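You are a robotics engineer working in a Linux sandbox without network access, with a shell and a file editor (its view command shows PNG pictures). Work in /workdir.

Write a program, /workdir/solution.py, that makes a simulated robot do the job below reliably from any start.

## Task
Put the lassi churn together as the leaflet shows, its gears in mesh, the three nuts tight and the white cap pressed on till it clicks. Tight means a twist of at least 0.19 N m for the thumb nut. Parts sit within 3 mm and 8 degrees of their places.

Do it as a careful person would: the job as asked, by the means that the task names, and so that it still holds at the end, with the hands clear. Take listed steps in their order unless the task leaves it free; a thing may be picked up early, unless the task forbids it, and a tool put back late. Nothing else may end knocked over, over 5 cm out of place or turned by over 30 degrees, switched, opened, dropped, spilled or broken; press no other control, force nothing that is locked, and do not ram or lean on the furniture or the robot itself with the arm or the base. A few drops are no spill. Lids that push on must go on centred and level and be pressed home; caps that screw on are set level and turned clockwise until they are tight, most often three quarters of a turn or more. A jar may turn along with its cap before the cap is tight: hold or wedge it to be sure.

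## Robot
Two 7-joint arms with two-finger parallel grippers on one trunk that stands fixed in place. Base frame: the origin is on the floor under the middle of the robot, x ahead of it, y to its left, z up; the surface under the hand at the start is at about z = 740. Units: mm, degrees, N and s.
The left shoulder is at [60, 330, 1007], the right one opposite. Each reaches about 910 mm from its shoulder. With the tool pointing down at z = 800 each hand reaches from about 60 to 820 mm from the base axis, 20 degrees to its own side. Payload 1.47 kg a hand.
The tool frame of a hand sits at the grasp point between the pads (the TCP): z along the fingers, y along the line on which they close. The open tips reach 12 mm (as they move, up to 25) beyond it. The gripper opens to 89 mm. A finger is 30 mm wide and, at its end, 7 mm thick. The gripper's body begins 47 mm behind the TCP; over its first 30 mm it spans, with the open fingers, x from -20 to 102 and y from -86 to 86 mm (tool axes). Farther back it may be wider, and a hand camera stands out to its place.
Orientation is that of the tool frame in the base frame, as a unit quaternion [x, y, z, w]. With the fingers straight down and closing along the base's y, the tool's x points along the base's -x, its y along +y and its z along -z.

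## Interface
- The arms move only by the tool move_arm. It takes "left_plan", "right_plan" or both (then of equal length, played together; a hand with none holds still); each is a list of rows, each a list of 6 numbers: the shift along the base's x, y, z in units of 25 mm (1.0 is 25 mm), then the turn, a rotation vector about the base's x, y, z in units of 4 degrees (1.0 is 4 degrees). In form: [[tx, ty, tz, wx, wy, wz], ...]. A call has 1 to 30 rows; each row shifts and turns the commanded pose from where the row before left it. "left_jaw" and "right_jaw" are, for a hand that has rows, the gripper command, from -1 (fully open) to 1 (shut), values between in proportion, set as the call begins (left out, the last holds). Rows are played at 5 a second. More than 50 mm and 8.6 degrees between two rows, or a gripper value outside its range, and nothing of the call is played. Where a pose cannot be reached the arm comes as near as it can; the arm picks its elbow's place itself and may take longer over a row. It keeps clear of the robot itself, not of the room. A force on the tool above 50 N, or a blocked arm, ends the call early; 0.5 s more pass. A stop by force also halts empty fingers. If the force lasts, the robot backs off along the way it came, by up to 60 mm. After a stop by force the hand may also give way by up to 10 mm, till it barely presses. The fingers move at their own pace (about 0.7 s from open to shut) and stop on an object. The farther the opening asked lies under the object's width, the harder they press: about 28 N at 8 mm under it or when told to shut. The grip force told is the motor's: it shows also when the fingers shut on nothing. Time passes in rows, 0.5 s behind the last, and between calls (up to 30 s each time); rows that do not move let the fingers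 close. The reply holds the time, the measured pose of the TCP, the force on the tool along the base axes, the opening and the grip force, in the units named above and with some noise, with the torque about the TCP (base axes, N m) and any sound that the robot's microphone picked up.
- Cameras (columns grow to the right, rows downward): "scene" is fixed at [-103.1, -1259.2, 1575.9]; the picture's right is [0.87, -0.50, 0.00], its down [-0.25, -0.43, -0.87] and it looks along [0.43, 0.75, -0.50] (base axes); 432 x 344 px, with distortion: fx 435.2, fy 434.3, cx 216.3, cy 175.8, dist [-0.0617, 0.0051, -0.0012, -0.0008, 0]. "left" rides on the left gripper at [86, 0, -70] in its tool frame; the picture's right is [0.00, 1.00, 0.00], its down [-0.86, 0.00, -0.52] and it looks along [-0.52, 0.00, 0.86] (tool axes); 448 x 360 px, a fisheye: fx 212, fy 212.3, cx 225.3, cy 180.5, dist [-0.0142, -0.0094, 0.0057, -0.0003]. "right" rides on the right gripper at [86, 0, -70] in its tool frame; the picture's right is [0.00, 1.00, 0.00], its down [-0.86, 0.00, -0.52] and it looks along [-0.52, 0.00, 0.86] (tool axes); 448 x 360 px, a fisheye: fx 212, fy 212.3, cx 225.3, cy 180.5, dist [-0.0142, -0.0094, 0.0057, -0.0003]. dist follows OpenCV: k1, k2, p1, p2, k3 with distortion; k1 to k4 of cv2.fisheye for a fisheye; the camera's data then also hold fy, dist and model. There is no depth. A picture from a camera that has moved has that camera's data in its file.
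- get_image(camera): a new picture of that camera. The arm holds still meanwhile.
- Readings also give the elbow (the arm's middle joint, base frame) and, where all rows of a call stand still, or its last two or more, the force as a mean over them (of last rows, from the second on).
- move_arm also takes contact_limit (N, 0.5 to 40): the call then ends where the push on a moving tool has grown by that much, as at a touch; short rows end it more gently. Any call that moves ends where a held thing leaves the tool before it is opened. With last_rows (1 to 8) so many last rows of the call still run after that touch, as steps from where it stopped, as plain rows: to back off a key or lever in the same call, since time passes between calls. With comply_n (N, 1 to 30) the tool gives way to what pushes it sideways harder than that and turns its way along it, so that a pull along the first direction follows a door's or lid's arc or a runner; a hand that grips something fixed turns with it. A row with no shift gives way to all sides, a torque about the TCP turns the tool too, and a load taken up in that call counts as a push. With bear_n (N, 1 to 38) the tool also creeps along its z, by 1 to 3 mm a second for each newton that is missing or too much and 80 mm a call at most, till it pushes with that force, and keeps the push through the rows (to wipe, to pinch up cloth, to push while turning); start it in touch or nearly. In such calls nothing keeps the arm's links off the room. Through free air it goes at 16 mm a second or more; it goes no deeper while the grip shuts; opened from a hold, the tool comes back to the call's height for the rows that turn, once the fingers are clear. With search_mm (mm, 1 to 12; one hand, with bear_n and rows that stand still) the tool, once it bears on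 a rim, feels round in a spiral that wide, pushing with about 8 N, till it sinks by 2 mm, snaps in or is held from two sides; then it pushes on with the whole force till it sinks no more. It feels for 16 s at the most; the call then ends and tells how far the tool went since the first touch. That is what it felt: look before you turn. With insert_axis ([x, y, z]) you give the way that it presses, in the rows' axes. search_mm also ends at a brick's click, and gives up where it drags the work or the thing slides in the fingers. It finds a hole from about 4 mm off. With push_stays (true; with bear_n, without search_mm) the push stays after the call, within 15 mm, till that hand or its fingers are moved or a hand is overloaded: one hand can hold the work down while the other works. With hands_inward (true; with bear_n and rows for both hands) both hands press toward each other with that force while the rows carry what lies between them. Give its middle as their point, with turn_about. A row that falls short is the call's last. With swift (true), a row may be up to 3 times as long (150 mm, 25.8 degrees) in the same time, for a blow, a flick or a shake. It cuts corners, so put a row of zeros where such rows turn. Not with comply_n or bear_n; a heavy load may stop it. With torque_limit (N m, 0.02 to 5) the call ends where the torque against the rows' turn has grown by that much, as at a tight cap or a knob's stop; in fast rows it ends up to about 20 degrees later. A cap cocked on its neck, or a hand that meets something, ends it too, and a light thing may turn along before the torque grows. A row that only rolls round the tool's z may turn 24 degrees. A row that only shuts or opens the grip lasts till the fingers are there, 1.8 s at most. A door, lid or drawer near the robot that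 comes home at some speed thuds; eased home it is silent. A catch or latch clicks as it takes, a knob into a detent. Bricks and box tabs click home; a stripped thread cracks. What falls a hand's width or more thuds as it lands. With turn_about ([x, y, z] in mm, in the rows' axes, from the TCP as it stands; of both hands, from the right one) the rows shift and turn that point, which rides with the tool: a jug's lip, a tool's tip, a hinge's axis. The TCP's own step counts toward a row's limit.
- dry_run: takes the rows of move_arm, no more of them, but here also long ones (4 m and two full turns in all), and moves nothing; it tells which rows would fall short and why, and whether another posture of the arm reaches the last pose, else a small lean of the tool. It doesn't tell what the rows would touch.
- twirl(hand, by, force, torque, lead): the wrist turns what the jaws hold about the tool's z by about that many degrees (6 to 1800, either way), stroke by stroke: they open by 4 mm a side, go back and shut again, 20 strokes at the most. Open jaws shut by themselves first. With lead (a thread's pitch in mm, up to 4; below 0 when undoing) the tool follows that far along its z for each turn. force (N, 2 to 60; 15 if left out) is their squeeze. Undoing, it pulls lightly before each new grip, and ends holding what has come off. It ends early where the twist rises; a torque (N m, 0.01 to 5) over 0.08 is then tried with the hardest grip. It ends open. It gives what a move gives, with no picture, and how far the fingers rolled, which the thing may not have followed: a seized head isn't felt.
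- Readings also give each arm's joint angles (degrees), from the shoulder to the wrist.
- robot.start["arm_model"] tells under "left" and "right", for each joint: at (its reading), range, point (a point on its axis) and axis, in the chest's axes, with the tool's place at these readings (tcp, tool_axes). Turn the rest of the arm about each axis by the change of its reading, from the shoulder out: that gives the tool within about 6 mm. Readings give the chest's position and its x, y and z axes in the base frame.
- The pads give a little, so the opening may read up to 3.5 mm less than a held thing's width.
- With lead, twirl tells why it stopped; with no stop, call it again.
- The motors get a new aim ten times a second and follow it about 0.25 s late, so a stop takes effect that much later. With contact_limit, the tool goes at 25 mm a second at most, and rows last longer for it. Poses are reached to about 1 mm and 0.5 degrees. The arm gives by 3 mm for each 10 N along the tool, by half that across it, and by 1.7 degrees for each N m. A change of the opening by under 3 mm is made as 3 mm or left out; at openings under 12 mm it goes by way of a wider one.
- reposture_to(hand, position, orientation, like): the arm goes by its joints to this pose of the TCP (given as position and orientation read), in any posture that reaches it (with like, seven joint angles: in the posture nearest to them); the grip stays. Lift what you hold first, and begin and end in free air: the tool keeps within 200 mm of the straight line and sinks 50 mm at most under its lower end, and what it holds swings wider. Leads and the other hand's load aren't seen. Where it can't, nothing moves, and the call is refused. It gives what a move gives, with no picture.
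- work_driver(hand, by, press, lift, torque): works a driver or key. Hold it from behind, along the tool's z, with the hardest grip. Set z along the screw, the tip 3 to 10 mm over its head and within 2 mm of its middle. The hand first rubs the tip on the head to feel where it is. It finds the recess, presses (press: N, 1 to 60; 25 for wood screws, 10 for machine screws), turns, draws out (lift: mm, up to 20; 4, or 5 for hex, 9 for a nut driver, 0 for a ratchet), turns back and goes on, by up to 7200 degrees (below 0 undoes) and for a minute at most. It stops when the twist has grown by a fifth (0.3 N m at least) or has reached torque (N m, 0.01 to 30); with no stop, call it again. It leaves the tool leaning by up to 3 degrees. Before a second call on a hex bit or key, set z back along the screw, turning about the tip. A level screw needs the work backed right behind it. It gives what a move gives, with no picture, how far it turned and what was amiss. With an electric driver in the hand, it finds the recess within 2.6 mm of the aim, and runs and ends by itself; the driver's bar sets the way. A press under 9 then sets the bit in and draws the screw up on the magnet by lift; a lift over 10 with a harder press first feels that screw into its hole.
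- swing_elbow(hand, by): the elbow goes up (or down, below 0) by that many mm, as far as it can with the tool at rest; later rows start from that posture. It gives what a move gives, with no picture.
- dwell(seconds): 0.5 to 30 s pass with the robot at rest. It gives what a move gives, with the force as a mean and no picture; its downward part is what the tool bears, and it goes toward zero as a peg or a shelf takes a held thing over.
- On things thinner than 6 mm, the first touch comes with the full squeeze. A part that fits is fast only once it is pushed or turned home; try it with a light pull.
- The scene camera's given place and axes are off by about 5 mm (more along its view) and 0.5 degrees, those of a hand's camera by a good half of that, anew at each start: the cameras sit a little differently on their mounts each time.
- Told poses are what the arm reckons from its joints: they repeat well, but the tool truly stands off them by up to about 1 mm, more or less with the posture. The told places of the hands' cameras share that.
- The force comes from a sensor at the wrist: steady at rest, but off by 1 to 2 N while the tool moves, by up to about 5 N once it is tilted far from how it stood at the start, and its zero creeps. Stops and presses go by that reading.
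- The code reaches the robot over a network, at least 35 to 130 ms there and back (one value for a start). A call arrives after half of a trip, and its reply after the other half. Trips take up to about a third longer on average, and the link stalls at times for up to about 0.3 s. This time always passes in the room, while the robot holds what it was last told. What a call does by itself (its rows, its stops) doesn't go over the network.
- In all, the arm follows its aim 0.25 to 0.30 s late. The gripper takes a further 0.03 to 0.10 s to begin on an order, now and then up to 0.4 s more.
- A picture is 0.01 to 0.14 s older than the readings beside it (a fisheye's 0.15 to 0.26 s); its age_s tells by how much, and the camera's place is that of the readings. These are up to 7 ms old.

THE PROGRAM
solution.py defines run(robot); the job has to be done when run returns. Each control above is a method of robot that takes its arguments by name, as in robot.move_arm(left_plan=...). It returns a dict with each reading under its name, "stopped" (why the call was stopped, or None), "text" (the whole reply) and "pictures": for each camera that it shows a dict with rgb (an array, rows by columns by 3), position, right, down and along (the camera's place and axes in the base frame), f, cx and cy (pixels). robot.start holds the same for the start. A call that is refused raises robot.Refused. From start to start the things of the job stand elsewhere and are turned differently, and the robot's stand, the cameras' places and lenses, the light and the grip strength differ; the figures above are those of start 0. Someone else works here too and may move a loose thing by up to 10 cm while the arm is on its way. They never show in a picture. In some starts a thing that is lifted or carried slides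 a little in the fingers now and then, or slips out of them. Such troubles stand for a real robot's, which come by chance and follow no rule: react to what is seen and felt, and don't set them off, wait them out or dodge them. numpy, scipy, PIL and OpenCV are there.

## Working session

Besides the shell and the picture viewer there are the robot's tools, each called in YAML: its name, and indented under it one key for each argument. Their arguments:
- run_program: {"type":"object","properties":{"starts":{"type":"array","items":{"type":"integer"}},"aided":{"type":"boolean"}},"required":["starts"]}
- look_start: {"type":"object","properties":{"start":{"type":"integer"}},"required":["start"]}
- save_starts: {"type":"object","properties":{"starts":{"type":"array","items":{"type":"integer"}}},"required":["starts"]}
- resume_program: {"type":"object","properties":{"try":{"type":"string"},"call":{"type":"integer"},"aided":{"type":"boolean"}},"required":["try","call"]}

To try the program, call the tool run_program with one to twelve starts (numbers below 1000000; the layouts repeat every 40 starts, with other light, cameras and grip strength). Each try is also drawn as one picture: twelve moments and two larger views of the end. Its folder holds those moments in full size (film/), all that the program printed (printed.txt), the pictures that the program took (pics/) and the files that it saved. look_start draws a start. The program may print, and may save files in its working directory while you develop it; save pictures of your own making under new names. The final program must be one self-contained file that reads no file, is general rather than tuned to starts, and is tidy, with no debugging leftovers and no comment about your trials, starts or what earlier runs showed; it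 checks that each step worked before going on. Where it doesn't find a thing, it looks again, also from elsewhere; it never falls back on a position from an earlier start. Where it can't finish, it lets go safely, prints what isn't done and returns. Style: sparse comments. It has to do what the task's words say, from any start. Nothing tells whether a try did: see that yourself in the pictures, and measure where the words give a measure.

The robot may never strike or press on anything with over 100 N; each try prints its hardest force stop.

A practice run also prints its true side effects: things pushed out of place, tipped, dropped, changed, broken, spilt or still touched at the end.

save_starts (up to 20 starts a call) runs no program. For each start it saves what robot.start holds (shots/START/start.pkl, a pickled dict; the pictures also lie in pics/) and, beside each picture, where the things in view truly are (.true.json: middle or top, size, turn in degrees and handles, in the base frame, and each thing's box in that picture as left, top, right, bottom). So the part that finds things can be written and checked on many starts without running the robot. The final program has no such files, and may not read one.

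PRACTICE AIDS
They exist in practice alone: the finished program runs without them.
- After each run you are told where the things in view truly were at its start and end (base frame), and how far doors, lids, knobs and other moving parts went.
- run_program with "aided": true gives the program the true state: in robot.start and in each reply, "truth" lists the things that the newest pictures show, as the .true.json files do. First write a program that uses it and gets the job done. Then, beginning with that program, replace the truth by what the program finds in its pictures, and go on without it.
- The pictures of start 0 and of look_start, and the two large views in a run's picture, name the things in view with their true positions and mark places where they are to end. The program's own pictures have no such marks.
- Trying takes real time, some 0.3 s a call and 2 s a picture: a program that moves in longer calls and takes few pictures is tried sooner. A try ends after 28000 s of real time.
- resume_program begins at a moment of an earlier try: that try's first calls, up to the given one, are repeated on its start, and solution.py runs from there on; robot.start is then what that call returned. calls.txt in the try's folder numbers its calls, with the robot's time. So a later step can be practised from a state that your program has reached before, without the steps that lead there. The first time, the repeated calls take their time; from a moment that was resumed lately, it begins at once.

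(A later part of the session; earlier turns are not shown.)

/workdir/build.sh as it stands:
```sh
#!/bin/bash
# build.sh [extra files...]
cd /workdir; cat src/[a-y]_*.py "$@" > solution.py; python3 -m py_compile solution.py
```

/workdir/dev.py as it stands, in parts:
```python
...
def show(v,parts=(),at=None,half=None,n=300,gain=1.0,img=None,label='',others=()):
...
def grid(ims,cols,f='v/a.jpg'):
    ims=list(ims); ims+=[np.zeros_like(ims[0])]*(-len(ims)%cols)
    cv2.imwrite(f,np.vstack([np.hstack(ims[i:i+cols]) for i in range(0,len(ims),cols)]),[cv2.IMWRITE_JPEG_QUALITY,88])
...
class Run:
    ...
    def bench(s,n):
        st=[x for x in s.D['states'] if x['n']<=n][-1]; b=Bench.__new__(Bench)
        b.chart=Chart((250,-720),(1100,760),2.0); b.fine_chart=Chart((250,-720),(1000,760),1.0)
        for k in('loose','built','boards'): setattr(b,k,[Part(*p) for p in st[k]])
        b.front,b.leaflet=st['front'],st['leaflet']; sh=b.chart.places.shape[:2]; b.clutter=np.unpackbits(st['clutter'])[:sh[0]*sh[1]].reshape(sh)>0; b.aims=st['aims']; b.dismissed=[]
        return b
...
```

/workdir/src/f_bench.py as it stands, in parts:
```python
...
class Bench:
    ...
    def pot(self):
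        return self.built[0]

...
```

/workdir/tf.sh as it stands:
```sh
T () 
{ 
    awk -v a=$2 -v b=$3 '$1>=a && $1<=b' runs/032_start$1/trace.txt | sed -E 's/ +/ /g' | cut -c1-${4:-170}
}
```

```bash
cd /workdir; cat src/h_grip.py; ls runs | tail -40; df -h /workdir | tail -1; ps aux | grep python | head
```

```text
# ---------------------------------------------------------------- planning grips and paths

QUARTERS, ANY_WAY = np.arange(0, 360, 90.0), np.arange(0, 360, 15.0)


class Hold:
    """A stretch along a part's axis that the fingers can close on, and the headings and pitches at which they can."""

    def __init__(self, width, z0, z1, at=(0, 0), headings=ANY_WAY, worth=0.0, pitch=180, fitting_pitch=5):
        self.width, self.length, self.middle = width, z1 - z0, shift(*at[:2], (z0 + z1) / 2)
        self.headings, self.worth, self.pitch, self.fitting_pitch = headings, worth, pitch, fitting_pitch

    @classmethod
    def by_faces(cls, height, diameter):
        hold = cls(height, 0, diameter, headings=(0, 180), worth=-8, fitting_pitch=-1)
        hold.middle = shift(z=height / 2) @ turn(x=90)
        return hold

    def poses(self, fitting):
        """Tool poses in the part's frame at which the pads cover enough of the stretch, and their merits."""
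        limit = self.fitting_pitch if fitting else self.pitch
        depths = np.arange(-2, self.length / 2 + 0.1, 0.5) if fitting else np.arange(-4, self.length / 2 + 6, 1.5)
        offsets = [0] if limit <= 30 else [0, -4, 4, -8, 8, -11, 11, -14, 14]
        pitch, depth, offset = (a.ravel() for a in np.meshgrid(np.arange(-limit, limit + 1, 5), depths, offsets))
        along = np.linspace(-0.5, 0.5, 41)[:, None] * self.length
        covered = (abs(along * np.sin(np.radians(pitch)) + offset) < 14.5) & (-along * np.cos(np.radians(pitch)) < depth)
        cover = covered.mean(axis=0) * self.length
        keep = cover > min(5.5 if fitting else 3.5, 0.65 * self.length)
        merits = np.minimum(cover, 8 + 0.3 * cover) + self.worth - (0.3 if fitting else 0.02) * abs(pitch) - 0.15 * abs(offset)
        poses = np.array([pointing(0, p) @ shift(o, 0, d - tip_reach(self.width))
                          for p, d, o in zip(pitch[keep], depth[keep], offset[keep])]).reshape(-1, 4, 4)
        return np.vstack([self.middle @ turn(z=heading) @ poses for heading in self.headings]), np.tile(merits[keep], len(self.headings))


HOLDS = {
    'pot': [Hold(4, 68, RIM, polar(way, 80), (way - 90, way + 90), fitting_pitch=30) for way in ANY_WAY if abs(wrap(way, 180)) > 25],
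    'shaft': [Hold(8, 78, 98, headings=QUARTERS, fitting_pitch=55), Hold(8, 62, 82, headings=QUARTERS, worth=-1, fitting_pitch=55),
              Hold(8, 32, 52, headings=QUARTERS, worth=2, fitting_pitch=-1)],
    'star': [Hold(39, 1, 13, headings=QUARTERS + 45, worth=5, pitch=0, fitting_pitch=0), Hold(58, 1, 13, headings=QUARTERS)]
    + [Hold(26.5, 0, 14, headings=QUARTERS + 45, worth=-4, fitting_pitch=-1)]
    + [Hold(6.4, 1, 13, polar(way, 24), (way, way + 180), worth=-2, fitting_pitch=-1) for way in QUARTERS],
    'sleeve': [Hold(22, 0, 16), Hold.by_faces(16, 22)],
    'deck': [Hold(30.6, 0, 14, SPOUT, (120 + off, 300 + off), worth=-0.1 * abs(off), fitting_pitch=25) for off in range(-45, 46, 15)],
    'small gear': [Hold(19, 9, 14), Hold(34.6, 0, 9, headings=np.arange(0, 360, 36), worth=-1)],
    'middle gear': [Hold(19, 9, 14), Hold(40.4, 0, 9, headings=np.arange(15, 360, 30), worth=-1)],
    'large gear': [Hold(16, 12, 30)],
    'spacer': [Hold(16, 0, 16), Hold.by_faces(16, 16)],
    'cover': [Hold(27.5, 4, 16, headings=(180 + off,), worth=-0.03 * abs(off), fitting_pitch=20) for off in range(-180, 180, 15)],
    'nut': [Hold(24.5, 4, 14, fitting_pitch=0)],
    'crank': [Hold(21, 0, 12, headings=(0,), worth=2, fitting_pitch=10), Hold(21, 0, 12, headings=(180,), fitting_pitch=10),
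              Hold(19, 16, 38, KNOB, worth=-3, fitting_pitch=-1)],
    'cap': [Hold(17.8, 0, 15, fitting_pitch=0)],
}
# The tilt from which a part that is let go falls upright.
LEAN = {'star': 25, 'sleeve': 30, 'spacer': 24, 'cap': 24, 'nut': 18, 'small gear': 25, 'middle gear': 25, 'large gear': 15, 'crank': 8}


def skin(boxes, pitch):
    points = []
    for low, high in boxes:
        grid = np.array(list(itertools.product(*[np.linspace(a, b, 2 + int((b - a) / pitch)) for a, b in zip(low, high)])))
        points.append(grid[box_distance(grid, low, high) > -0.01])
    return np.vstack(points)


@functools.cache
def hand_points(opening, coarse=False):
    return skin(finger_boxes(opening), 400 if coarse else 6), skin(body_boxes(opening), 400 if coarse else 13)


class Room:
    """Tells how far the hand stays above the things on the bench."""

    def __init__(self, bench, without=()):
        self.chart, self.heights, self.grown = bench.fine_chart, bench.heights(bench.fine_chart, without), {}

    def gap(self, tools, points, margin):
        if margin not in self.grown:
            kernel = cv2.getStructuringElement(cv2.MORPH_ELLIPSE if margin < 10 else cv2.MORPH_RECT, (2 * margin + 1,) * 2)
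            self.grown[margin] = cv2.dilate(self.heights, kernel)
        if tools.ndim > 2 and len(tools) * len(points) > 2e5:
            return np.concatenate([self.gap(half, points, margin) for half in np.array_split(tools, 2)])
        points = apply_each(tools, points)
        return (points[..., 2] - self.chart.at(self.grown[margin], points)).min(axis=-1)

    def hand_gap(self, tools, opening, margin=2, held=None):
        fingers, body = hand_points(round(opening))
        if held:
            fingers = np.r_[fingers, apply(held.pose, held.shape.cloud)]
        return np.minimum(self.gap(tools, fingers, margin), self.gap(tools, body, max(margin, min(2 * margin, 8))) - 3)


class Grip:
    """A way to take a part. In the part's frame, the tool closes at `approach` and then holds it at `hold`."""

    def __init__(self, approach, hold, width, opening):
        self.approach, self.hold, self.width, self.opening = approach, hold, width, opening


def way_in(tools):
    """The steepest direction between the pads, pointing up."""
    return unit(UP - tools[..., :3, 1] * tools[..., 2:3, 1])


def letting_go(part, holds, width):
    """For each hold the part's best pose, over level ground at height 0, in which to let go of it, and its merit."""
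    limit, closing = LEAN.get(part.kind, 0), holds[:, :3, 1]
    leans = [(lean, -3 * (lean / (limit + 1)) ** 2) for lean in np.unique(np.linspace(-limit, limit, 9))] * (part.kind != 'shaft')
    if tilt_of(part.pose) > 100:
        lying = (75, 90, 105, 120) if part.kind == 'cap' else (75, 90)
        leans += [(sense * lean, -12 - 0.006 * (lean - 90) ** 2) for lean in lying for sense in (1, -1)]
    choices = [(Rotation.from_rotvec(lean * closing, degrees=True).as_matrix(), worth) for lean, worth in leans]
    fingers, body = hand_points(round(width), True)
    poses, merits = [], []
    for attitude, worth in choices + [(part.pose[:3, :3], -25)]:
        pose = np.tile(np.eye(4), (len(holds), 1, 1))
        pose[:, :3, :3] = attitude
        rise = (pose @ holds)[:, 2]
        part_low = (pose[:, 2, :3] @ part.shape.hull.T).min(axis=1)
        hand_low = rise[:, 3] + np.minimum((rise[:, :3] @ fingers.T).min(axis=1) - 1.5, (rise[:, :3] @ body.T).min(axis=1) - 6)
        drop, steepness = np.maximum(part_low - hand_low, 0), -rise[:, 2]
        pose[:, 2, 3] = drop - part_low
        poses.append(pose)
        merits.append(worth - 0.8 * drop - 4 * (1 - steepness) - 100 * ((drop > 4) | (steepness < 0.45)))
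    best = np.argmax(merits, axis=0), np.arange(len(holds))
    return np.array(poses)[best], np.array(merits)[best]


def grips(part, room, arm, fitting):
    """Yields the grips by which an arm can take a part where it lies, roughly the best first.

    Where there is no room to meet a part squarely, the fingers come askew and turn it as they close.
    """
    for skew in [0] if fitting or part.shape.radius > 60 else [0, 12, -12, 24, -24, 36, -36, 48, -48]:
        rows = []
        for hold in HOLDS[part.kind]:
            poses, merits = hold.poses(fitting)
            pivot = inverse(part.pose) @ shift(*(part.pose @ hold.middle)[:3, 3])
            tools = part.pose @ pivot @ turn(z=skew) @ inverse(pivot) @ poses
            keep = (tools[:, 2, 2] < -0.45) & arm.may_reach(tools)
            keep[keep] = room.gap(tools[keep], np.vstack(hand_points(round(hold.width), True)), 2) > 1
            poses, tools = poses[keep], tools[keep]
            merits = merits[keep] - 4 * (1 + tools[:, 2, 2]) + 0.8 * tools[:, :3, 0] @ arm.aim[:3, 0]
            if len(poses) and not fitting:
                merits += letting_go(part, poses, hold.width)[1]
            rows += [(merit, hold.width, pose, tool) for merit, pose, tool in zip(merits, poses, tools) if merit > -60]
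        rows.sort(key=lambda row: -row[0])
        for first in range(0, len(rows), 700):
            for grip in clear_grips(part, room, rows[first:first + 700], abs(skew) // 4):
                tool = part.pose @ grip.approach
                if arm.reaches(tool, shift(z=28) @ tool):
                    yield grip


def clear_grips(part, room, rows, extra):
    """Of rows (merit, width, hold, tool), the grips that leave room for the open fingers, the best first."""
    found, back = [], inverse(part.pose)
    for width in {row[1] for row in rows}:
        merits, _, poses, tools = (np.array(column) for column in zip(*[row for row in rows if row[1] == width]))
        keep = ~part.shape.contains(apply_each(back @ tools, hand_points(round(width + extra + 5))[0] + UP)).any(axis=1)
        keep[keep] = room.hand_gap(tools[keep], width) > 1
        merits, poses, tools = merits[keep], poses[keep], tools[keep]
        before = tools.copy()
        before[:, :3, 3] += 20 * way_in(tools)
        wide, snug = (np.minimum(*[room.hand_gap(at, width + extra + spare, margin) for at in (tools, before)]) > 0.5
                      for spare, margin in ((16, 4), (8, 2)))
        merits = merits + 1.6 * np.minimum(room.hand_gap(tools, width), 2.5) + 3 * wide
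        found += [(merits[k], Grip(back @ tools[k], poses[k], width, width + extra + 8 + 8 * wide[k])) for k in np.flatnonzero(snug)]
    return [grip for _, grip in sorted(found, key=lambda entry: -entry[0])]


def plan_fitting(part, room, arm, seats, entry, slack):
    """A grip, and the seat that it serves; the hand may stay `slack` short of the seat and comes down from `entry` above."""
    tried = set()
    for grip in itertools.islice(grips(part, room, arm, True), 500):
        tools = np.array(seats) @ grip.hold
        fresh = [k for k, tool in enumerate(tools) if (tool.round(1) + 0.0).tobytes() not in tried]
        tried.update((tools[k].round(1) + 0.0).tobytes() for k in fresh)
        snug, roomy, full = (room.hand_gap(shift(z=short) @ tools[fresh], grip.width + 9, margin) > 0.5
                             for short, margin in ((slack, 2), (slack, 4), (0, 4)))
        merits = 2 * roomy + 2 * full + 0.5 * tools[fresh, :3, 0] @ (part.pose @ grip.hold)[:3, 0]
        for k in np.argsort(-merits):
            tool = tools[fresh[k]]
            if snug[k] and arm.posture(tool, 30) is not None and arm.reaches(shift(z=entry + 15) @ tool):
                return grip, seats[fresh[k]]
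    return None


def plan_setting_down(part, room, arm, grip, spots, suits=lambda goal: True):
    """The pose in which to let go of a part, so that it comes to stand on one of these spots."""
    pose = letting_go(part, grip.hold[None], grip.width)[0][0]
    straight = heading_of(part.pose @ grip.hold) - heading_of(pose @ grip.hold)
    for spot in spots:
        for yaw in sorted(range(-180, 180, 20), key=abs):
            goal = shift(*spot) @ turn(z=straight + yaw) @ pose
            tool = goal @ grip.hold
            flat = abs(room.chart.at(room.heights, apply(goal, part.shape.cloud)) - spot[2]).max() < 1
            if flat and room.hand_gap(tool, grip.width + 20, 8) > 0.5 and arm.reaches(tool, shift(z=40) @ tool) and suits(goal):
                return goal
    return None


def raised(arm, tool, z):
    """A pose over this one at height z at least, drawn toward the shoulder as far as its reach demands."""
    rise = max(z - tool[2, 3], 0)
    for inward in np.arange(0, rise + 1, 6):
        pose = shift(*polar(bearing(arm.shoulder - tool[:3, 3]), inward) + rise * UP) @ tool
        joints = arm.posture(pose, roll_room=1)
        if joints is not None:
            return pose, joints
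    return None


def plan_route(room, arm, goal, openings, floor):
    """Poses that lead over everything to above a goal, no lower than `floor`, along a straight line of the joints."""
    for z in np.arange(max(floor, min(arm.aim[2, 3], goal[2, 3])), 1100, 15):
        ends = raised(arm, arm.aim, z), raised(arm, goal, z)
        if None in ends:
            continue
        (first, start), (last, end) = ends
        count = int(abs(end - start).max() / 7 + np.linalg.norm((last - first)[:3, 3]) / 60) + 2
        route = [first] + [arm.forward(joints)[0] for joints in np.linspace(start, end, count)[1:-1]] + [last]
        if all(room.hand_gap(np.array(route), opening, 16, arm.held).min() > 14 for opening in openings):
            return route
    raise Mishap(f'the {arm.side} arm finds no way')

029_start131
029_start133
029_start135
029_start141
029_start144
029_start149
029_start152
029_start154
030_start16
030_start19
030_start20
030_start22
030_start23
030_start27
030_start28
030_start29
030_start30
030_start31
030_start36
030_start39
031_start176
031_start179
031_start180
031_start182
031_start183
031_start187
031_start188
031_start189
031_start190
031_start191
032_start16
032_start19
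032_start22
032_start23
032_start28
032_start30
032_start31
032_start34
032_start36
032_start39
/dev/vda        252G  3.3G   78G   5% /
agent     3572  0.0  0.0   4320  2696 ?        S    17:13   0:00 grep python
```

```bash
cd /workdir; ./build.sh; sed -n 372,398p src/j_job.py; . ./tf.sh; echo ---28; T 28 718 760 190; echo ---39; T 39 660 690 190; echo ---34; T 34 232 250 190; echo ---22; T 22 200 216 190; echo ---16; T 16 1090 1110 190
```

```text
    def watch_churn(self, arm):
        middle = apply(self.bench.pot.pose, RIM * UP)
        bases = [shift(*middle + 85 * UP) @ pointing(heading) @ shift(-30) for heading in range(0, 360, 45)]
        if not self.bench.measure_churn(self.look_at(arm, bases, middle + polar(ANY_WAY, 90)), True):
            self.survey()
            raise Mishap('the pot has been moved')

    def seats(self, kind):
        """The poses in which the next part of this kind may sit."""
        bench = self.bench
        count, pot = len(bench.fitted(kind)), bench.pot.pose
        if kind == 'shaft':
            return [pot @ shift(z=5.7) @ turn(z=yaw) for yaw in sorted(ANY_WAY, key=lambda yaw: yaw % 90)]
        if kind == 'deck':
            return [pot @ shift(z=RIM + 4)]
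        shaft = level(bench.fitted('shaft')[0].pose)
        if kind in ('star', 'sleeve'):
            seat = shaft @ shift(z=24.3 + 14 * len(bench.fitted('star')) + 16 * len(bench.fitted('sleeve')))
            return [seat @ turn(z=yaw) for yaw in (QUARTERS if kind == 'star' else ANY_WAY)]
        deck = bench.fitted('deck')[0].pose
        if kind == 'small gear':
            return [deck @ turn(z=yaw_of(shaft) - yaw_of(deck) + yaw) for yaw in QUARTERS]
        if kind in TEETH:
            seat = meshing(bench.built[-1], kind, apply(deck, MIDDLE_PIN if kind == 'middle gear' else LARGE_PIN))
            seats = [seat @ turn(z=yaw) for yaw in np.arange(0, 360, 360 / TEETH[kind])]
            return [seat for seat in seats if kind == 'middle gear' or abs(wrap(yaw_of(seat) - yaw_of(deck), 90)) <= 10]
        if kind in ('spacer', 'nut'):
---28
 719 1098 refit => HELD cover [719] d[-0.1 0.1 0.1 -0. 0.1 1. ] s0.45 ERR[ 0.5 -2.5 0.2] y-0.5 T0
 722 1105 LET GO ON PURPOSE cover 50
 725 1110 PRINT cover: the cover slipped out of the fingers
 733 1118 refit => cover [730, 733] d[-0.2 -4.3 -0.4 3.6 -2.6 -1.1] s0.12 ERR[ 10.9 4.4 -18.2] y91.9 T14
 733 1118 find_plate => cover [591.5 -70.1 755.9] y-64.9 t7.6 s0.19
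 733 1118 find_plate => cover [424.4 -54.3 828.2] y-22.0 t5.8 s0.16
 733 1118 find_plate => cover [439.6 164.3 858. ] y138.7 t6.1 s0.29
 740 1130 refit => cover [737, 740] d[-0.5 -0.4 1. -1.5 1.5 1.3] s0.07 ERR[-113.5 142.3 12.3] y-127.0 T14
 740 1130 find_plate => cover [666.7 -41.1 754. ] y-76.7 t16.4 s0.33
 740 1130 find_plate => cover [360.8 55. 856. ] y-143.6 t1.7 s0.12
 740 1130 find_plate => cover [361.7 111.7 877.8] y139.0 t12.2 s0.11
 740 1130 locate => cover real 2227
 740 1130 PRINT cover: there is no way to take the cover
---39
 660 1051 refit => HELD cover [660] d[-0.2 -1.6 -0. 0. -0. -1.1] s0.38 ERR[ 1. 1.5 -0.2] y-0.3 T0
 663 1058 LET GO ON PURPOSE cover 20
 666 1063 PRINT cover: the cover slipped out of the fingers
 673 1069 refit => cover [670, 673] d[ 4.4 0.6 4.8 1.3 -2.1 -1.1] s0.16 ERR[ -1.8 -5.6 -21.7] y9.9 T12
 673 1069 find_plate => cover [492.6 18.1 762.4] y-124.2 t15.1 s0.18
 673 1069 find_plate => cover [429.1 234.1 821.6] y-85.6 t9.2 s0.18
 673 1069 find_plate => cover [458.3 239.5 852.7] y-83.1 t16.4 s0.19
---34
 232 377 LET GO ON PURPOSE deck 150
 235 382 PRINT deck: the deck slipped out of the fingers
 242 390 refit => deck [239, 242] d[ 0.5 3.8 0.1 -1.6 0.6 0.5] s0.06 ERR[ -3.9 -19.2 -43.9] y87.5 T23
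 242 390 find_plate => deck [441.3 359.1 759.2] y-133.0 t3.0 s0.21
 242 390 find_plate => deck [567.9 58.7 738.6] y-48.3 t5.1 s0.10
 242 390 find_plate => deck [457.1 359.4 772. ] y-151.2 t8.6 s0.20
---22
 200 322 > move_arm {'right_jaw': -0.5730337078651686} heard: thud
 202 325 PRINT star: the star slipped out of the fingers
 212 342 recognise => star [209, 212] [552.9 63.7 745. ] y81.6 t0.0 s0.37 ERR[-6.1 5.7 0. ] y-13.4 T0
---16
1092 1769 LET GO ON PURPOSE cap 40
1095 1774 PRINT cap: the cap slipped out of the fingers
1105 1793 recognise => cap [1102, 1105] [587.1 -28. 839.6] y10.4 t85.0 s0.45
```

```bash
cd /workdir; cat src/d_view.py | sed -n 95,310p; cat src/b_shape.py | sed -n 1,142p
```

```text
        ends = self.on_plane(np.dstack(np.meshgrid(*[np.arange(0.5, count, 2) for count in size])), TABLE)
        free = [chart.at(heights, ends + share * (eye - ends)) <= TABLE + share * (eye[2] - TABLE) for share in np.linspace(0, 0.7, 16)]
        view.masks, view.clear = self.masks, self.clear * cv2.resize(np.float32(np.all(free, axis=0)), size)
        return view

    def to_pixels(self, local):
        side = np.hypot(local[..., 0], local[..., 1]) + 1e-9
        angle = np.minimum(np.arctan2(side, local[..., 2]), 1.6)
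        return local[..., :2] * (angle * np.polyval(self.lens, angle ** 2) / side)[..., None] * self.focal + self.centre

    def project(self, points):
        return self.to_pixels(apply(inverse(self.pose), points))

    def rays(self, pixels):
        flat = (np.asarray(pixels, float) - self.centre) / self.focal
        angle = seen = np.linalg.norm(flat, axis=-1, keepdims=True) + 1e-9
        for _ in range(5):
            angle = seen / np.polyval(self.lens, angle ** 2)
        return np.concatenate([flat / seen * np.sin(angle), np.cos(angle)], axis=-1) @ self.pose[:3, :3].T

    def on_plane(self, pixels, z):
        eye, rays = self.pose[:3, 3], self.rays(pixels)
        return eye + rays * (z - eye[2]) / np.minimum(rays[..., 2:], -1e-3)

    def clear(self):
        """1 where the picture shows the room, 0 where it shows the hand or nothing."""
        clear = np.zeros(self.rgb.shape[:2], np.float32)
        cv2.circle(clear[2:-2, 2:-2], np.int32(self.centre - 2), int(1.03 * self.focal[0]), 1, -1)
        lattice = np.array(list(itertools.product(np.linspace(0, 1, 5), repeat=3)))
        for low, high in screening_boxes(self.opening):
            cv2.fillConvexPoly(clear, cv2.convexHull(np.int32(self.project(apply(self.hand, low + lattice * (high - low))))), 0)
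        if self.held:
            cv2.fillConvexPoly(clear, cv2.convexHull(np.int32(self.project(apply(self.hand @ self.held.pose, self.held.shape.hull)))), 0)
        return cv2.erode(clear, np.ones((5, 5)))

    def masks(self):
        """For each colour, how likely each pixel is to have it."""
        values = shades(self.rgb) - self.camera.cast
        table, wood = (likeness(values[..., 1:], *np.array(COLOURS[c])[:, 1:]) * self.clear for c in ('table', 'wood'))
        light = values[..., 0] + 0.15 * (wood > table)
        usual = np.median(light[self.clear > 0])
        weight = (table + wood) * (light > usual - 0.7)
        excess, total = (cv2.GaussianBlur(np.float32(a), (0, 0), 14) for a in (weight * (light - usual), weight))
        values[..., 0] -= usual + excess / (total + 0.03)
        odds = {name: likeness(values, mean, spread) / np.float32(np.prod(spread) ** 0.7) for name, (mean, spread) in COLOURS.items()}
        total = sum(odds.values()) + 1e-9
        return {name: value / total for name, value in odds.items()}

    def creases(self):
        """For eight directions, how near each pixel lies to an edge that runs that way."""
        down, right = np.gradient(self.tones, axis=(0, 1))
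        layers = []
        for x, y, _ in polar(np.arange(0, 180, 22.5)):
            across, along = (np.linalg.norm(slope, axis=2) for slope in (x * down - y * right, x * right + y * down))
            beside = np.maximum(*[ndimage.shift(across, (side * x, -side * y), order=1) for side in (-1, 1)])
            crest = (across >= beside) * (across > 2 * along) * across ** 2 / (across ** 2 + 0.025 ** 2)
            layers.append(np.minimum(3 * cv2.GaussianBlur(crest * self.clear, (0, 0), 1.2), 1))
        return np.array(layers, np.float32)

    def mask(self, colour):
        return sum(self.masks[name] for name in colour.split())

    def shows(self, points, others=(), margin=1.0):
        """Which points are in the picture and hidden neither by the hand nor by the other parts."""
        pixels = self.project(points)
        seen = (pixels > 3).all(axis=1) & (pixels < np.array(self.rgb.shape[1::-1]) - 4).all(axis=1)
        seen &= np.linalg.norm((pixels - self.centre) / self.focal, axis=1) < 1.03
        to_hand = inverse(self.hand)
        eye = apply(to_hand, self.pose[:3, 3])
        rays = apply(to_hand, points) - eye
        for low, high in screening_boxes(self.opening):
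            near, far = box_span(eye, rays, low - margin, high + margin)
            seen &= (near > far) | (near > 1) | (far < 0)
        if self.held:
            others = [*others, Part(self.held.kind, self.hand @ self.held.pose)]
        for other in others:
            back = inverse(other.pose)
            seen[seen] = ~other.shape.hit(apply(back, self.pose[:3, 3]), apply(back, points[seen]))
        return seen


def sample(image, pixels):
    return cv2.remap(image, pixels.astype(np.float32), None, cv2.INTER_CUBIC, borderMode=cv2.BORDER_REPLICATE)


def learn_colours(views):
    """Finds the camera's colour cast from the wooden boards."""
    values = np.vstack([shades(v.rgb)[v.clear > 0][::7, 1:] for v in views]) - COLOURS['wood'][0][1:]
    cast = np.array([0.0, -0.05])
    for width in 0.2, 0.12, 0.1, 0.1:
        cast = np.median(np.vstack([values[np.linalg.norm(values - cast, axis=1) < width], cast]), axis=0)
    views[0].camera.cast[1:] = cast


class Chart:
    """A level grid of square cells, onto which pictures are laid."""

    def __init__(self, low, high, cell):
        self.low, self.cell = np.array(low[:2], float), cell
        self.places = np.dstack(np.mgrid[low[0]:high[0]:cell, low[1]:high[1]:cell]).astype(float)

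    def at(self, layer, points):
        index = np.clip(np.int32((points[..., :2] - self.low) / self.cell + 0.5), 0, np.array(layer.shape[:2]) - 1)
        return layer[index[..., 0], index[..., 1]]

    def holds(self, point, margin):
        return box_distance(point[:2], self.low, self.places[-1, -1]) < -margin

    def lay(self, views, z, images):
        """The mean of the views' images on the plane at height z, and how well each cell is seen."""
        points = lifted(self.places.reshape(-1, 2), z).reshape(*self.places.shape[:2], 3)
        total, weights = 0, 1e-6
        for view in views:
            pixels, sight = np.float32(view.project(points)), unit(view.pose[:3, 3] - points)[..., 2]
            weight = cv2.remap(view.clear, pixels, None, cv2.INTER_NEAREST) * np.float32(np.maximum(sight - 0.35, 0) ** 2)
            total = total + weight * np.array([cv2.remap(image, pixels, None, cv2.INTER_LINEAR) for image in images(view)])
            weights = weights + weight
        return total / weights, weights


# ---------------------------------------------------------------- fitting models to pictures

class Outline:
    """The edges of a shape that one view can see, to be matched with those in its picture."""

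    def __init__(self, shape, pose, view, colour=None, others=()):
        points, directions, sides = shape.edges(apply(inverse(pose), view.pose[:3, 3]))
        seen = view.shows(apply(pose, points), others)
        self.points, self.directions, self.sides = points[seen], directions[seen], sides[seen]
        self.share = seen.mean() if len(seen) else 0.0
        self.view = view
        self.mask = view.mask(colour) if colour else None

    def match(self, pose, reach):
        """Looks across each edge for the picture's edge, `reach` mm to either side."""
        view = self.view
        to_camera = inverse(view.pose) @ pose
        local = apply(to_camera, self.points)
        pixels = view.to_pixels(local)
        along = unit(view.to_pixels(apply(to_camera, self.points + 0.1 * self.directions)) - pixels)
        self.normals = along[:, ::-1] * [-1, 1]
        self.spread = max(1.0, reach * view.focal[0] / np.linalg.norm(local, axis=1).mean())
        offsets = np.arange(-np.ceil(4 * self.spread) - 2, np.ceil(4 * self.spread) + 2.5) / 2
        grid = pixels[:, None] + offsets[:, None] * self.normals[:, None]
        profile = (sample(view.tones, grid - 0.6 * along[:, None]) + sample(view.tones, grid + 0.6 * along[:, None])) / 2
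        slope = np.linalg.norm(profile[:, 2:] - profile[:, :-2], axis=2)
        merit = slope ** 2 / (slope ** 2 + 0.03 ** 2) * (0.6 + 0.4 * slope / (slope + 0.1))
        if self.mask is not None:
            step = 1.5 * self.sides[:, None, None] * self.normals[:, None]
            drop = np.clip(sample(self.mask, grid - step) - sample(self.mask, grid + step), -0.2, 0.8)
            merit *= np.where(self.sides[:, None] == 0, 0.7, 0.3 + drop[:, 1:-1])
        before, here, after = slope[:, :-2], slope[:, 1:-1], slope[:, 2:]
        peak = (here >= before) & (here > after)
        place = offsets[2:-2] + 0.25 * (after - before) / np.maximum(2 * here - before - after, 1e-6) * peak
        merit = merit[:, 1:-1] * peak
        best = np.arange(len(pixels)), np.argmax(merit * np.exp(-0.5 * (place / self.spread) ** 2), axis=1)
        self.merit = merit[best]
        self.targets = pixels + place[best][:, None] * self.normals

    def misses(self, pose):
        return ((self.targets - self.view.project(apply(pose, self.points))) * self.normals).sum(axis=1)

    def equations(self, pose):
        """Weighted misses, and their slopes for nudges of the part and of the camera on its mount."""
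        view, camera = self.view, self.view.pose
        world = apply(pose, self.points)
        local = apply(inverse(camera), world)
        pixels = view.to_pixels(local[:, None] + np.r_[np.zeros((1, 3)), 0.01 * np.eye(3)])
        miss = ((self.targets - pixels[:, 0]) * self.normals).sum(axis=1)
        slope = ((pixels[:, 1:] - pixels[:, :1]) * self.normals[:, None]).sum(axis=2) / 0.01
        in_world = slope @ camera[:3, :3].T
        weight = np.sqrt(self.merit / (1 + (miss / (0.7 * self.spread)) ** 2)) / self.spread
        slopes = np.c_[in_world, np.radians(np.cross(world - pose[:3, 3], in_world)), -slope, -np.radians(np.cross(local, slope))]
        return slopes * weight[:, None], miss * weight

    def agreement(self, pose):
        self.match(pose, 0.5)
        return self.merit * np.exp(-0.5 * (self.misses(pose) / (0.8 * self.spread)) ** 2)


def fit(shape, pose, views, slack, colour=None, others=(), reaches=(3, 1.5, 0.7), expected=None):
    """Refines a pose, kept near `expected` within the six deviations `slack`. Returns it and how well it agrees."""
    expected = pose if expected is None else expected
    stiffness = np.diag(1 / np.square(slack))
    outlines = []
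    for reach in reaches:
        outlines = [o for o in (Outline(shape, pose, v, colour, others) for v in views) if len(o.points) > 10]
        for _ in range(3):
            normal, pull = stiffness.copy(), stiffness @ between(pose, expected)
            for outline in outlines:
                outline.match(pose, reach)
                slopes, miss = outline.equations(pose)
                normal += slopes[:, :6].T @ slopes[:, :6]
                pull += slopes[:, :6].T @ miss
            pose = nudged(pose, np.linalg.solve(normal, pull))
    return pose, float(np.concatenate([o.agreement(pose) for o in outlines]).mean()) if outlines else 0.0


def calibrate(views):
    """Finds where the camera really sits, from the outline of the open fingers in its views."""
    view, light = views[0], np.median([v.tones[..., 0] for v in views], axis=0)
    points = np.vstack([np.linspace(a, b, 12) for a, b, _ in FINGER_OUTLINE])
    outward = np.repeat([out for _, _, out in FINGER_OUTLINE], 12, axis=0)
    points, outward = (np.r_[a, a * [1, -1, 1]] for a in (points, outward))
    offset = np.zeros(3)
    for step, width in (2.5, 3), (0.8, 1.5), (0.25, 0.7), (0.08, 0.6):
        trials = offset + step * np.array(list(itertools.product(range(-4, 5), repeat=3)))
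        beside, within = (sample(light, view.to_pixels(apply(inverse(view.told) @ view.hand, points + s * outward) - trials[:, None]))
                          for s in (width, -width))
        offset = trials[np.argmax((beside - within).mean(axis=1))]
    view.camera.mount = shift(*offset)


# ---------------------------------------------------------------- solid models

class Prism:
    """A counter-clockwise outline drawn out from height z0 to z1."""

    def __init__(self, outline, z0, z1, bevel=0.0, flare=(0, 0), plain=True):
        self.outline = np.array(outline, float)[:, :2]
        self.z0, self.z1, self.bevel = z0, z1, bevel
        self.flare = flare  # how much wider it looks at its foot and at its top
        self.plain = plain  # has the part's own colour
        self.circle = None
        self.middle = np.r_[self.outline.mean(axis=0), (z0 + z1) / 2]

    def rim(self, pitch):
        """Evenly spaced points on the outline, and its direction at them."""
        sides = np.roll(self.outline, -1, axis=0) - self.outline
        ends = np.r_[0, np.cumsum(np.linalg.norm(sides, axis=1))]
        count = max(16, int(ends[-1] / pitch))
        along = (np.arange(count) + 0.5) * ends[-1] / count
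        k = np.searchsorted(ends, along) - 1
        return self.outline[k] + unit(sides[k]) * (along - ends[k])[:, None], unit(sides[k])

    def corners(self):
        sides = unit(np.roll(self.outline, -1, axis=0) - self.outline)
        return self.outline[(sides * np.roll(sides, 1, axis=0)).sum(axis=1) < 0.7]


def disc(radius, z0, z1, at=(0, 0), **more):
    prism = Prism(polar(np.linspace(0, 360, int(32 + radius), endpoint=False), radius)[:, :2] + at[:2], z0, z1, **more)
    prism.circle = np.array(at[:2], float), radius
    return prism


def block(length, width, z0, z1, at=(0, 0), **more):
    return Prism(np.array([[1, 1], [-1, 1], [-1, -1], [1, -1]]) * [length / 2, width / 2] + at[:2], z0, z1, **more)


def plate(circles, z0, z1, **more):
    points = np.vstack([polar(np.arange(0, 360, 4.0), r)[:, :2] + at[:2] for at, r in circles])
    return Prism(cv2.convexHull(points.astype(np.float32))[:, 0], z0, z1, **more)


def lifted(points, z):
    return np.c_[points, np.broadcast_to(z, len(points))]


class Shape:
    """Prisms with bores, kept as edge samples and as a map of the heights between which they are solid."""
    SKIN = 0.3

    def __init__(self, solids, bores=(), pitch=1.3, rounded=()):
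        self.solids, self.bores, self.pitch = solids, bores, pitch
        self.rounded = rounded  # the heights of shoulders that show only in silhouette
        corners = np.vstack([lifted(s.outline, z) for s in solids for z in (s.z0, s.z1)])
        self.low, self.high = corners.min(axis=0) - 1, corners.max(axis=0) + 1
        self.middle = (self.low + self.high) / 2
        self.radius = np.linalg.norm(corners - self.middle, axis=1).max()
        self.girth = np.linalg.norm((corners - self.middle)[:, :2], axis=1).max()
        self.cell = 0.15 if self.radius < 60 else 0.3
        self._map_heights()
        self._sample_edges()
        self.cloud = np.vstack([lifted(s.rim(3.0)[0], z) for s in solids
                                for z in np.linspace(s.z0, s.z1, 2 + int((s.z1 - s.z0) / 6))])
        self.hull = self.cloud[ConvexHull(self.cloud).vertices]
        points = np.random.default_rng(0).uniform(self.low, self.high, (4000, 3))
        self.bulk = points[self.contains(points)][:300]

    def _footprint(self, prism, grow):
        mask = np.zeros(self.roof.shape[::-1], np.uint8)
        cv2.fillPoly(mask, [np.round((prism.outline - self.low[:2]) / self.cell * 16).astype(np.int32)], 1, shift=4)
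        kernel = cv2.getStructuringElement(cv2.MORPH_ELLIPSE, (2 * round(self.SKIN / self.cell) + 1,) * 2)
        return (cv2.dilate if grow else cv2.erode)(mask, kernel).T > 0

    def _map_heights(self):
        size = np.ceil((self.high - self.low)[:2] / self.cell).astype(int) + 1
        self.floor, self.roof = np.full(size, 1e3, np.float32), np.full(size, -1e3, np.float32)
        for solid in self.solids:
            mask = self._footprint(solid, False)
            self.floor[mask], self.roof[mask] = np.minimum(self.floor[mask], solid.z0), np.maximum(self.roof[mask], solid.z1)
        for bore in self.bores:
            mask = self._footprint(bore, True)
            from_above = mask & (self.roof <= bore.z1 + 0.01)
            self.roof[from_above] = np.minimum(self.roof[from_above], bore.z0)
            self.floor[mask & ~from_above] = bore.z1

    def contains(self, points):
        i = np.clip(((points[..., 0] - self.low[0]) / self.cell + 0.5).astype(int), 0, self.roof.shape[0] - 1)
        j = np.clip(((points[..., 1] - self.low[1]) / self.cell + 0.5).astype(int), 0, self.roof.shape[1] - 1)
        return (points[..., 2] < self.roof[i, j] - self.SKIN) & (points[..., 2] > self.floor[i, j] + self.SKIN)

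    def _sample_edges(self):
        rows = []
        for prism, sense in [(s, 1) for s in self.solids] + [(b, -1) for b in self.bores]:
            rim, along = prism.rim(self.pitch)
            out = sense * along[:, ::-1] * [1, -1]
            for z, up in (prism.z0, -1), (prism.z1, 1):
                around = [self.contains(lifted(rim + side * out, z + rise)) for side in (-0.7, 0.7) for rise in (-0.6, 0.6)]
                real = np.sum(around, axis=0) % 2 == 1
                points = lifted(rim - prism.bevel * out, z - up * prism.bevel)
                rows.append(lifted(np.c_[points, lifted(along, 0)], prism.plain)[real])
            for corner in prism.corners():
                rows.append(np.array([[*corner, z, 0, 0, 1, prism.plain] for z in self._heights(prism)]).reshape(-1, 7))
        self.fixed_edges = np.vstack(rows)

    def _heights(self, prism):
        return np.arange(prism.z0 + 1.2, prism.z1 - 1.0, self.pitch)

    def hit(self, eye, points, beyond=False):
        """Which of the sight lines to these points pass through the solid, before the point or also beyond it."""
        rays = unit(points - eye)
        near, far = box_span(eye, rays, self.low, self.high)
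        near = np.maximum(near, 0)
        if not beyond:
            far = np.minimum(far, np.linalg.norm(points - eye, axis=1) - 1.0)
        result = far > near
        if result.any():
            near, far, rays = near[result], far[result], rays[result]
            steps = np.linspace(0, 1, int(np.clip((far - near).max() / 0.8, 3, 110)))
            depth = near[:, None] + (far - near)[:, None] * steps
            result[result] = self.contains(eye + rays[:, None] * depth[..., None]).any(axis=1)
        return result

    def edges(self, eye):
        """Edge points seen from eye, their directions, and the side (+1, -1) on which the part ends there, else 0."""
        rows = [self.fixed_edges]
        for prism in self.solids:
            if prism.circle and apart(eye, prism.circle[0]) > 1.05 * prism.circle[1]:
                at, radius = prism.circle
                half = np.degrees(np.arccos(radius / apart(eye, at)))
                for way in polar(bearing(eye[:2] - at) + np.array([-half, half]))[:, :2]:
                    foot, lean = at + (radius + prism.flare[0]) * way, way * np.diff(prism.flare) / (prism.z1 - prism.z0)
                    side = [[*foot + (z - prism.z0) * lean, z, *lean, 1, prism.plain] for z in self._heights(prism)]
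                    rows.append(np.reshape(side, (-1, 7)))
        rows = np.vstack(rows)
        across = np.cross(unit(rows[:, :3] - eye), rows[:, 3:6])
        keep = (np.linalg.norm(across, axis=1) > 0.3) & ~self.hit(eye, rows[:, :3])
        rows, across = rows[keep], 1.2 * unit(across[keep])
        left, right = (self.hit(eye, rows[:, :3] + s * across, True) for s in (-1, 1))
        keep = ~np.isin(rows[:, 2], self.rounded) | (left != right)
        return rows[keep, :3], rows[keep, 3:6], ((left * 1.0 - right) * rows[:, 6])[keep]
```

```bash
cd /workdir; cat > t_tmp.py <<'E'
from dev import *
ims=[]
for s,ns,at,h in (('28',(730,733),(583,-2,854),110),('39',(670,673),(560,83,863),110),('34',(239,242),(652,180,804),140),('16',(1102,1105),(569,-26,858),60),('22',(209,212),(559,58,750),80),('30',(70,73),None,100)):
    R=Run('32:'+s)
    for n in ns:
        a=at if at is not None else R.bench(n).pot.middle
        ims.append(show(R[n],[],a,h,380,1.2,label=f'{s}:{n}'))
grid(ims,4)
E
python t_tmp.py; cat exp/drop.py | head -60; grep -n "ERR" exp/trace.py | head
```

```text
STEPS=STEPS[:17]
_TAB={(488.6, 101.1, 1022.2, 427.9, -319.3, 1020.7): [('small gear', '30'), ('spacer2', '45'), ('nut1', '60'), ('cap', '40')], (446.3, 214.9, 1006.1, 438.6, -148.8, 1009.9): [('middle gear', '40'), ('spacer1', '20'), ('nut2', '30'), ('crank', '50')], (372.4, 120.7, 1078.1, 423.9, -185.8, 1051.8): [('large gear', '50'), ('spacer3', '60'), ('nut3', '45'), ('cap', '75')], (457.9, 67.4, 998.2, 434.2, -310.1, 1027.3): [('small gear', '60'), ('cover', '50'), ('nut1', '20'), ('cap', '15')], (384.8, 72.0, 1105.0, 444.8, -335.2, 1038.6): [('deck', '150'), ('middle gear', '10'), ('large gear', '130'), ('cover', '130'), ('crank', '20')], (422.6, 188.3, 1025.6, 414.3, -206.5, 1043.7): [('small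 gear', '130'), ('spacer1', '70'), ('spacer2', '35'), ('nut2', '70'), ('crank', '130'), ('cap', '130')], (384.2, 75.2, 1087.7, 351.8, -300.5, 1104.8): [('shaft', '10'), ('middle gear', '130'), ('nut1', '130')], (426.5, 179.6, 1069.9, 452.5, -222.6, 1091.2): [('star1', '30'), ('large gear', '20')], (424.8, 183.6, 1013.1, 411.7, -211.7, 1031.4): [('sleeve', '35'), ('cover', '20')], (406.3, 221.5, 1085.8, 414.5, -205.6, 1052.8): [('star2', '45'), ('deck', '50')]}
_pick=Worker.pick_up
def _pick2(s,arm,part,grip):
    _pick(s,arm,part,grip)
    key=np.r_[s.robot.start['left_position'],s.robot.start['right_position']]; k=min(_TAB,key=lambda k:np.linalg.norm(key-k)); todo=_TAB[k]
    name=part.kind+(str(len(s.bench.fitted(part.kind))+1) if part.kind in COUNT else '')
    if np.linalg.norm(key-k)>3 or not todo or todo[0][0]!=name: return
    where=todo.pop(0)[1]; c=s.bench.pot.middle; o=apply(arm.origin,part.shape.middle); d=apart(o,c)
    xy=c+(o-c)*min(float(where)/d,1); low=apply(arm.aim@arm.held.pose,part.shape.hull)[:,2].min()
    z=max(apply(p.pose,p.shape.hull)[:,2].max() for p in s.bench.built)+18
    s.travel(arm,shift(*(xy-o)[:2],z-low)@arm.aim); _log('LET GO ON PURPOSE',name,where)
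    arm.set_fingers(arm.opening+12); arm.set_fingers(0); s.check_hold(arm)
Worker.pick_up=_pick2
MOST_SURVEYS=3
21:    return f" ERR{m-t['centre']} y{wrap(yaw_of(pose)-t['yaw'],min(PERIOD[kind],90) if kind in TEETH else PERIOD.get(kind,1e-3)):.1f} T{t['tilt']}"
```

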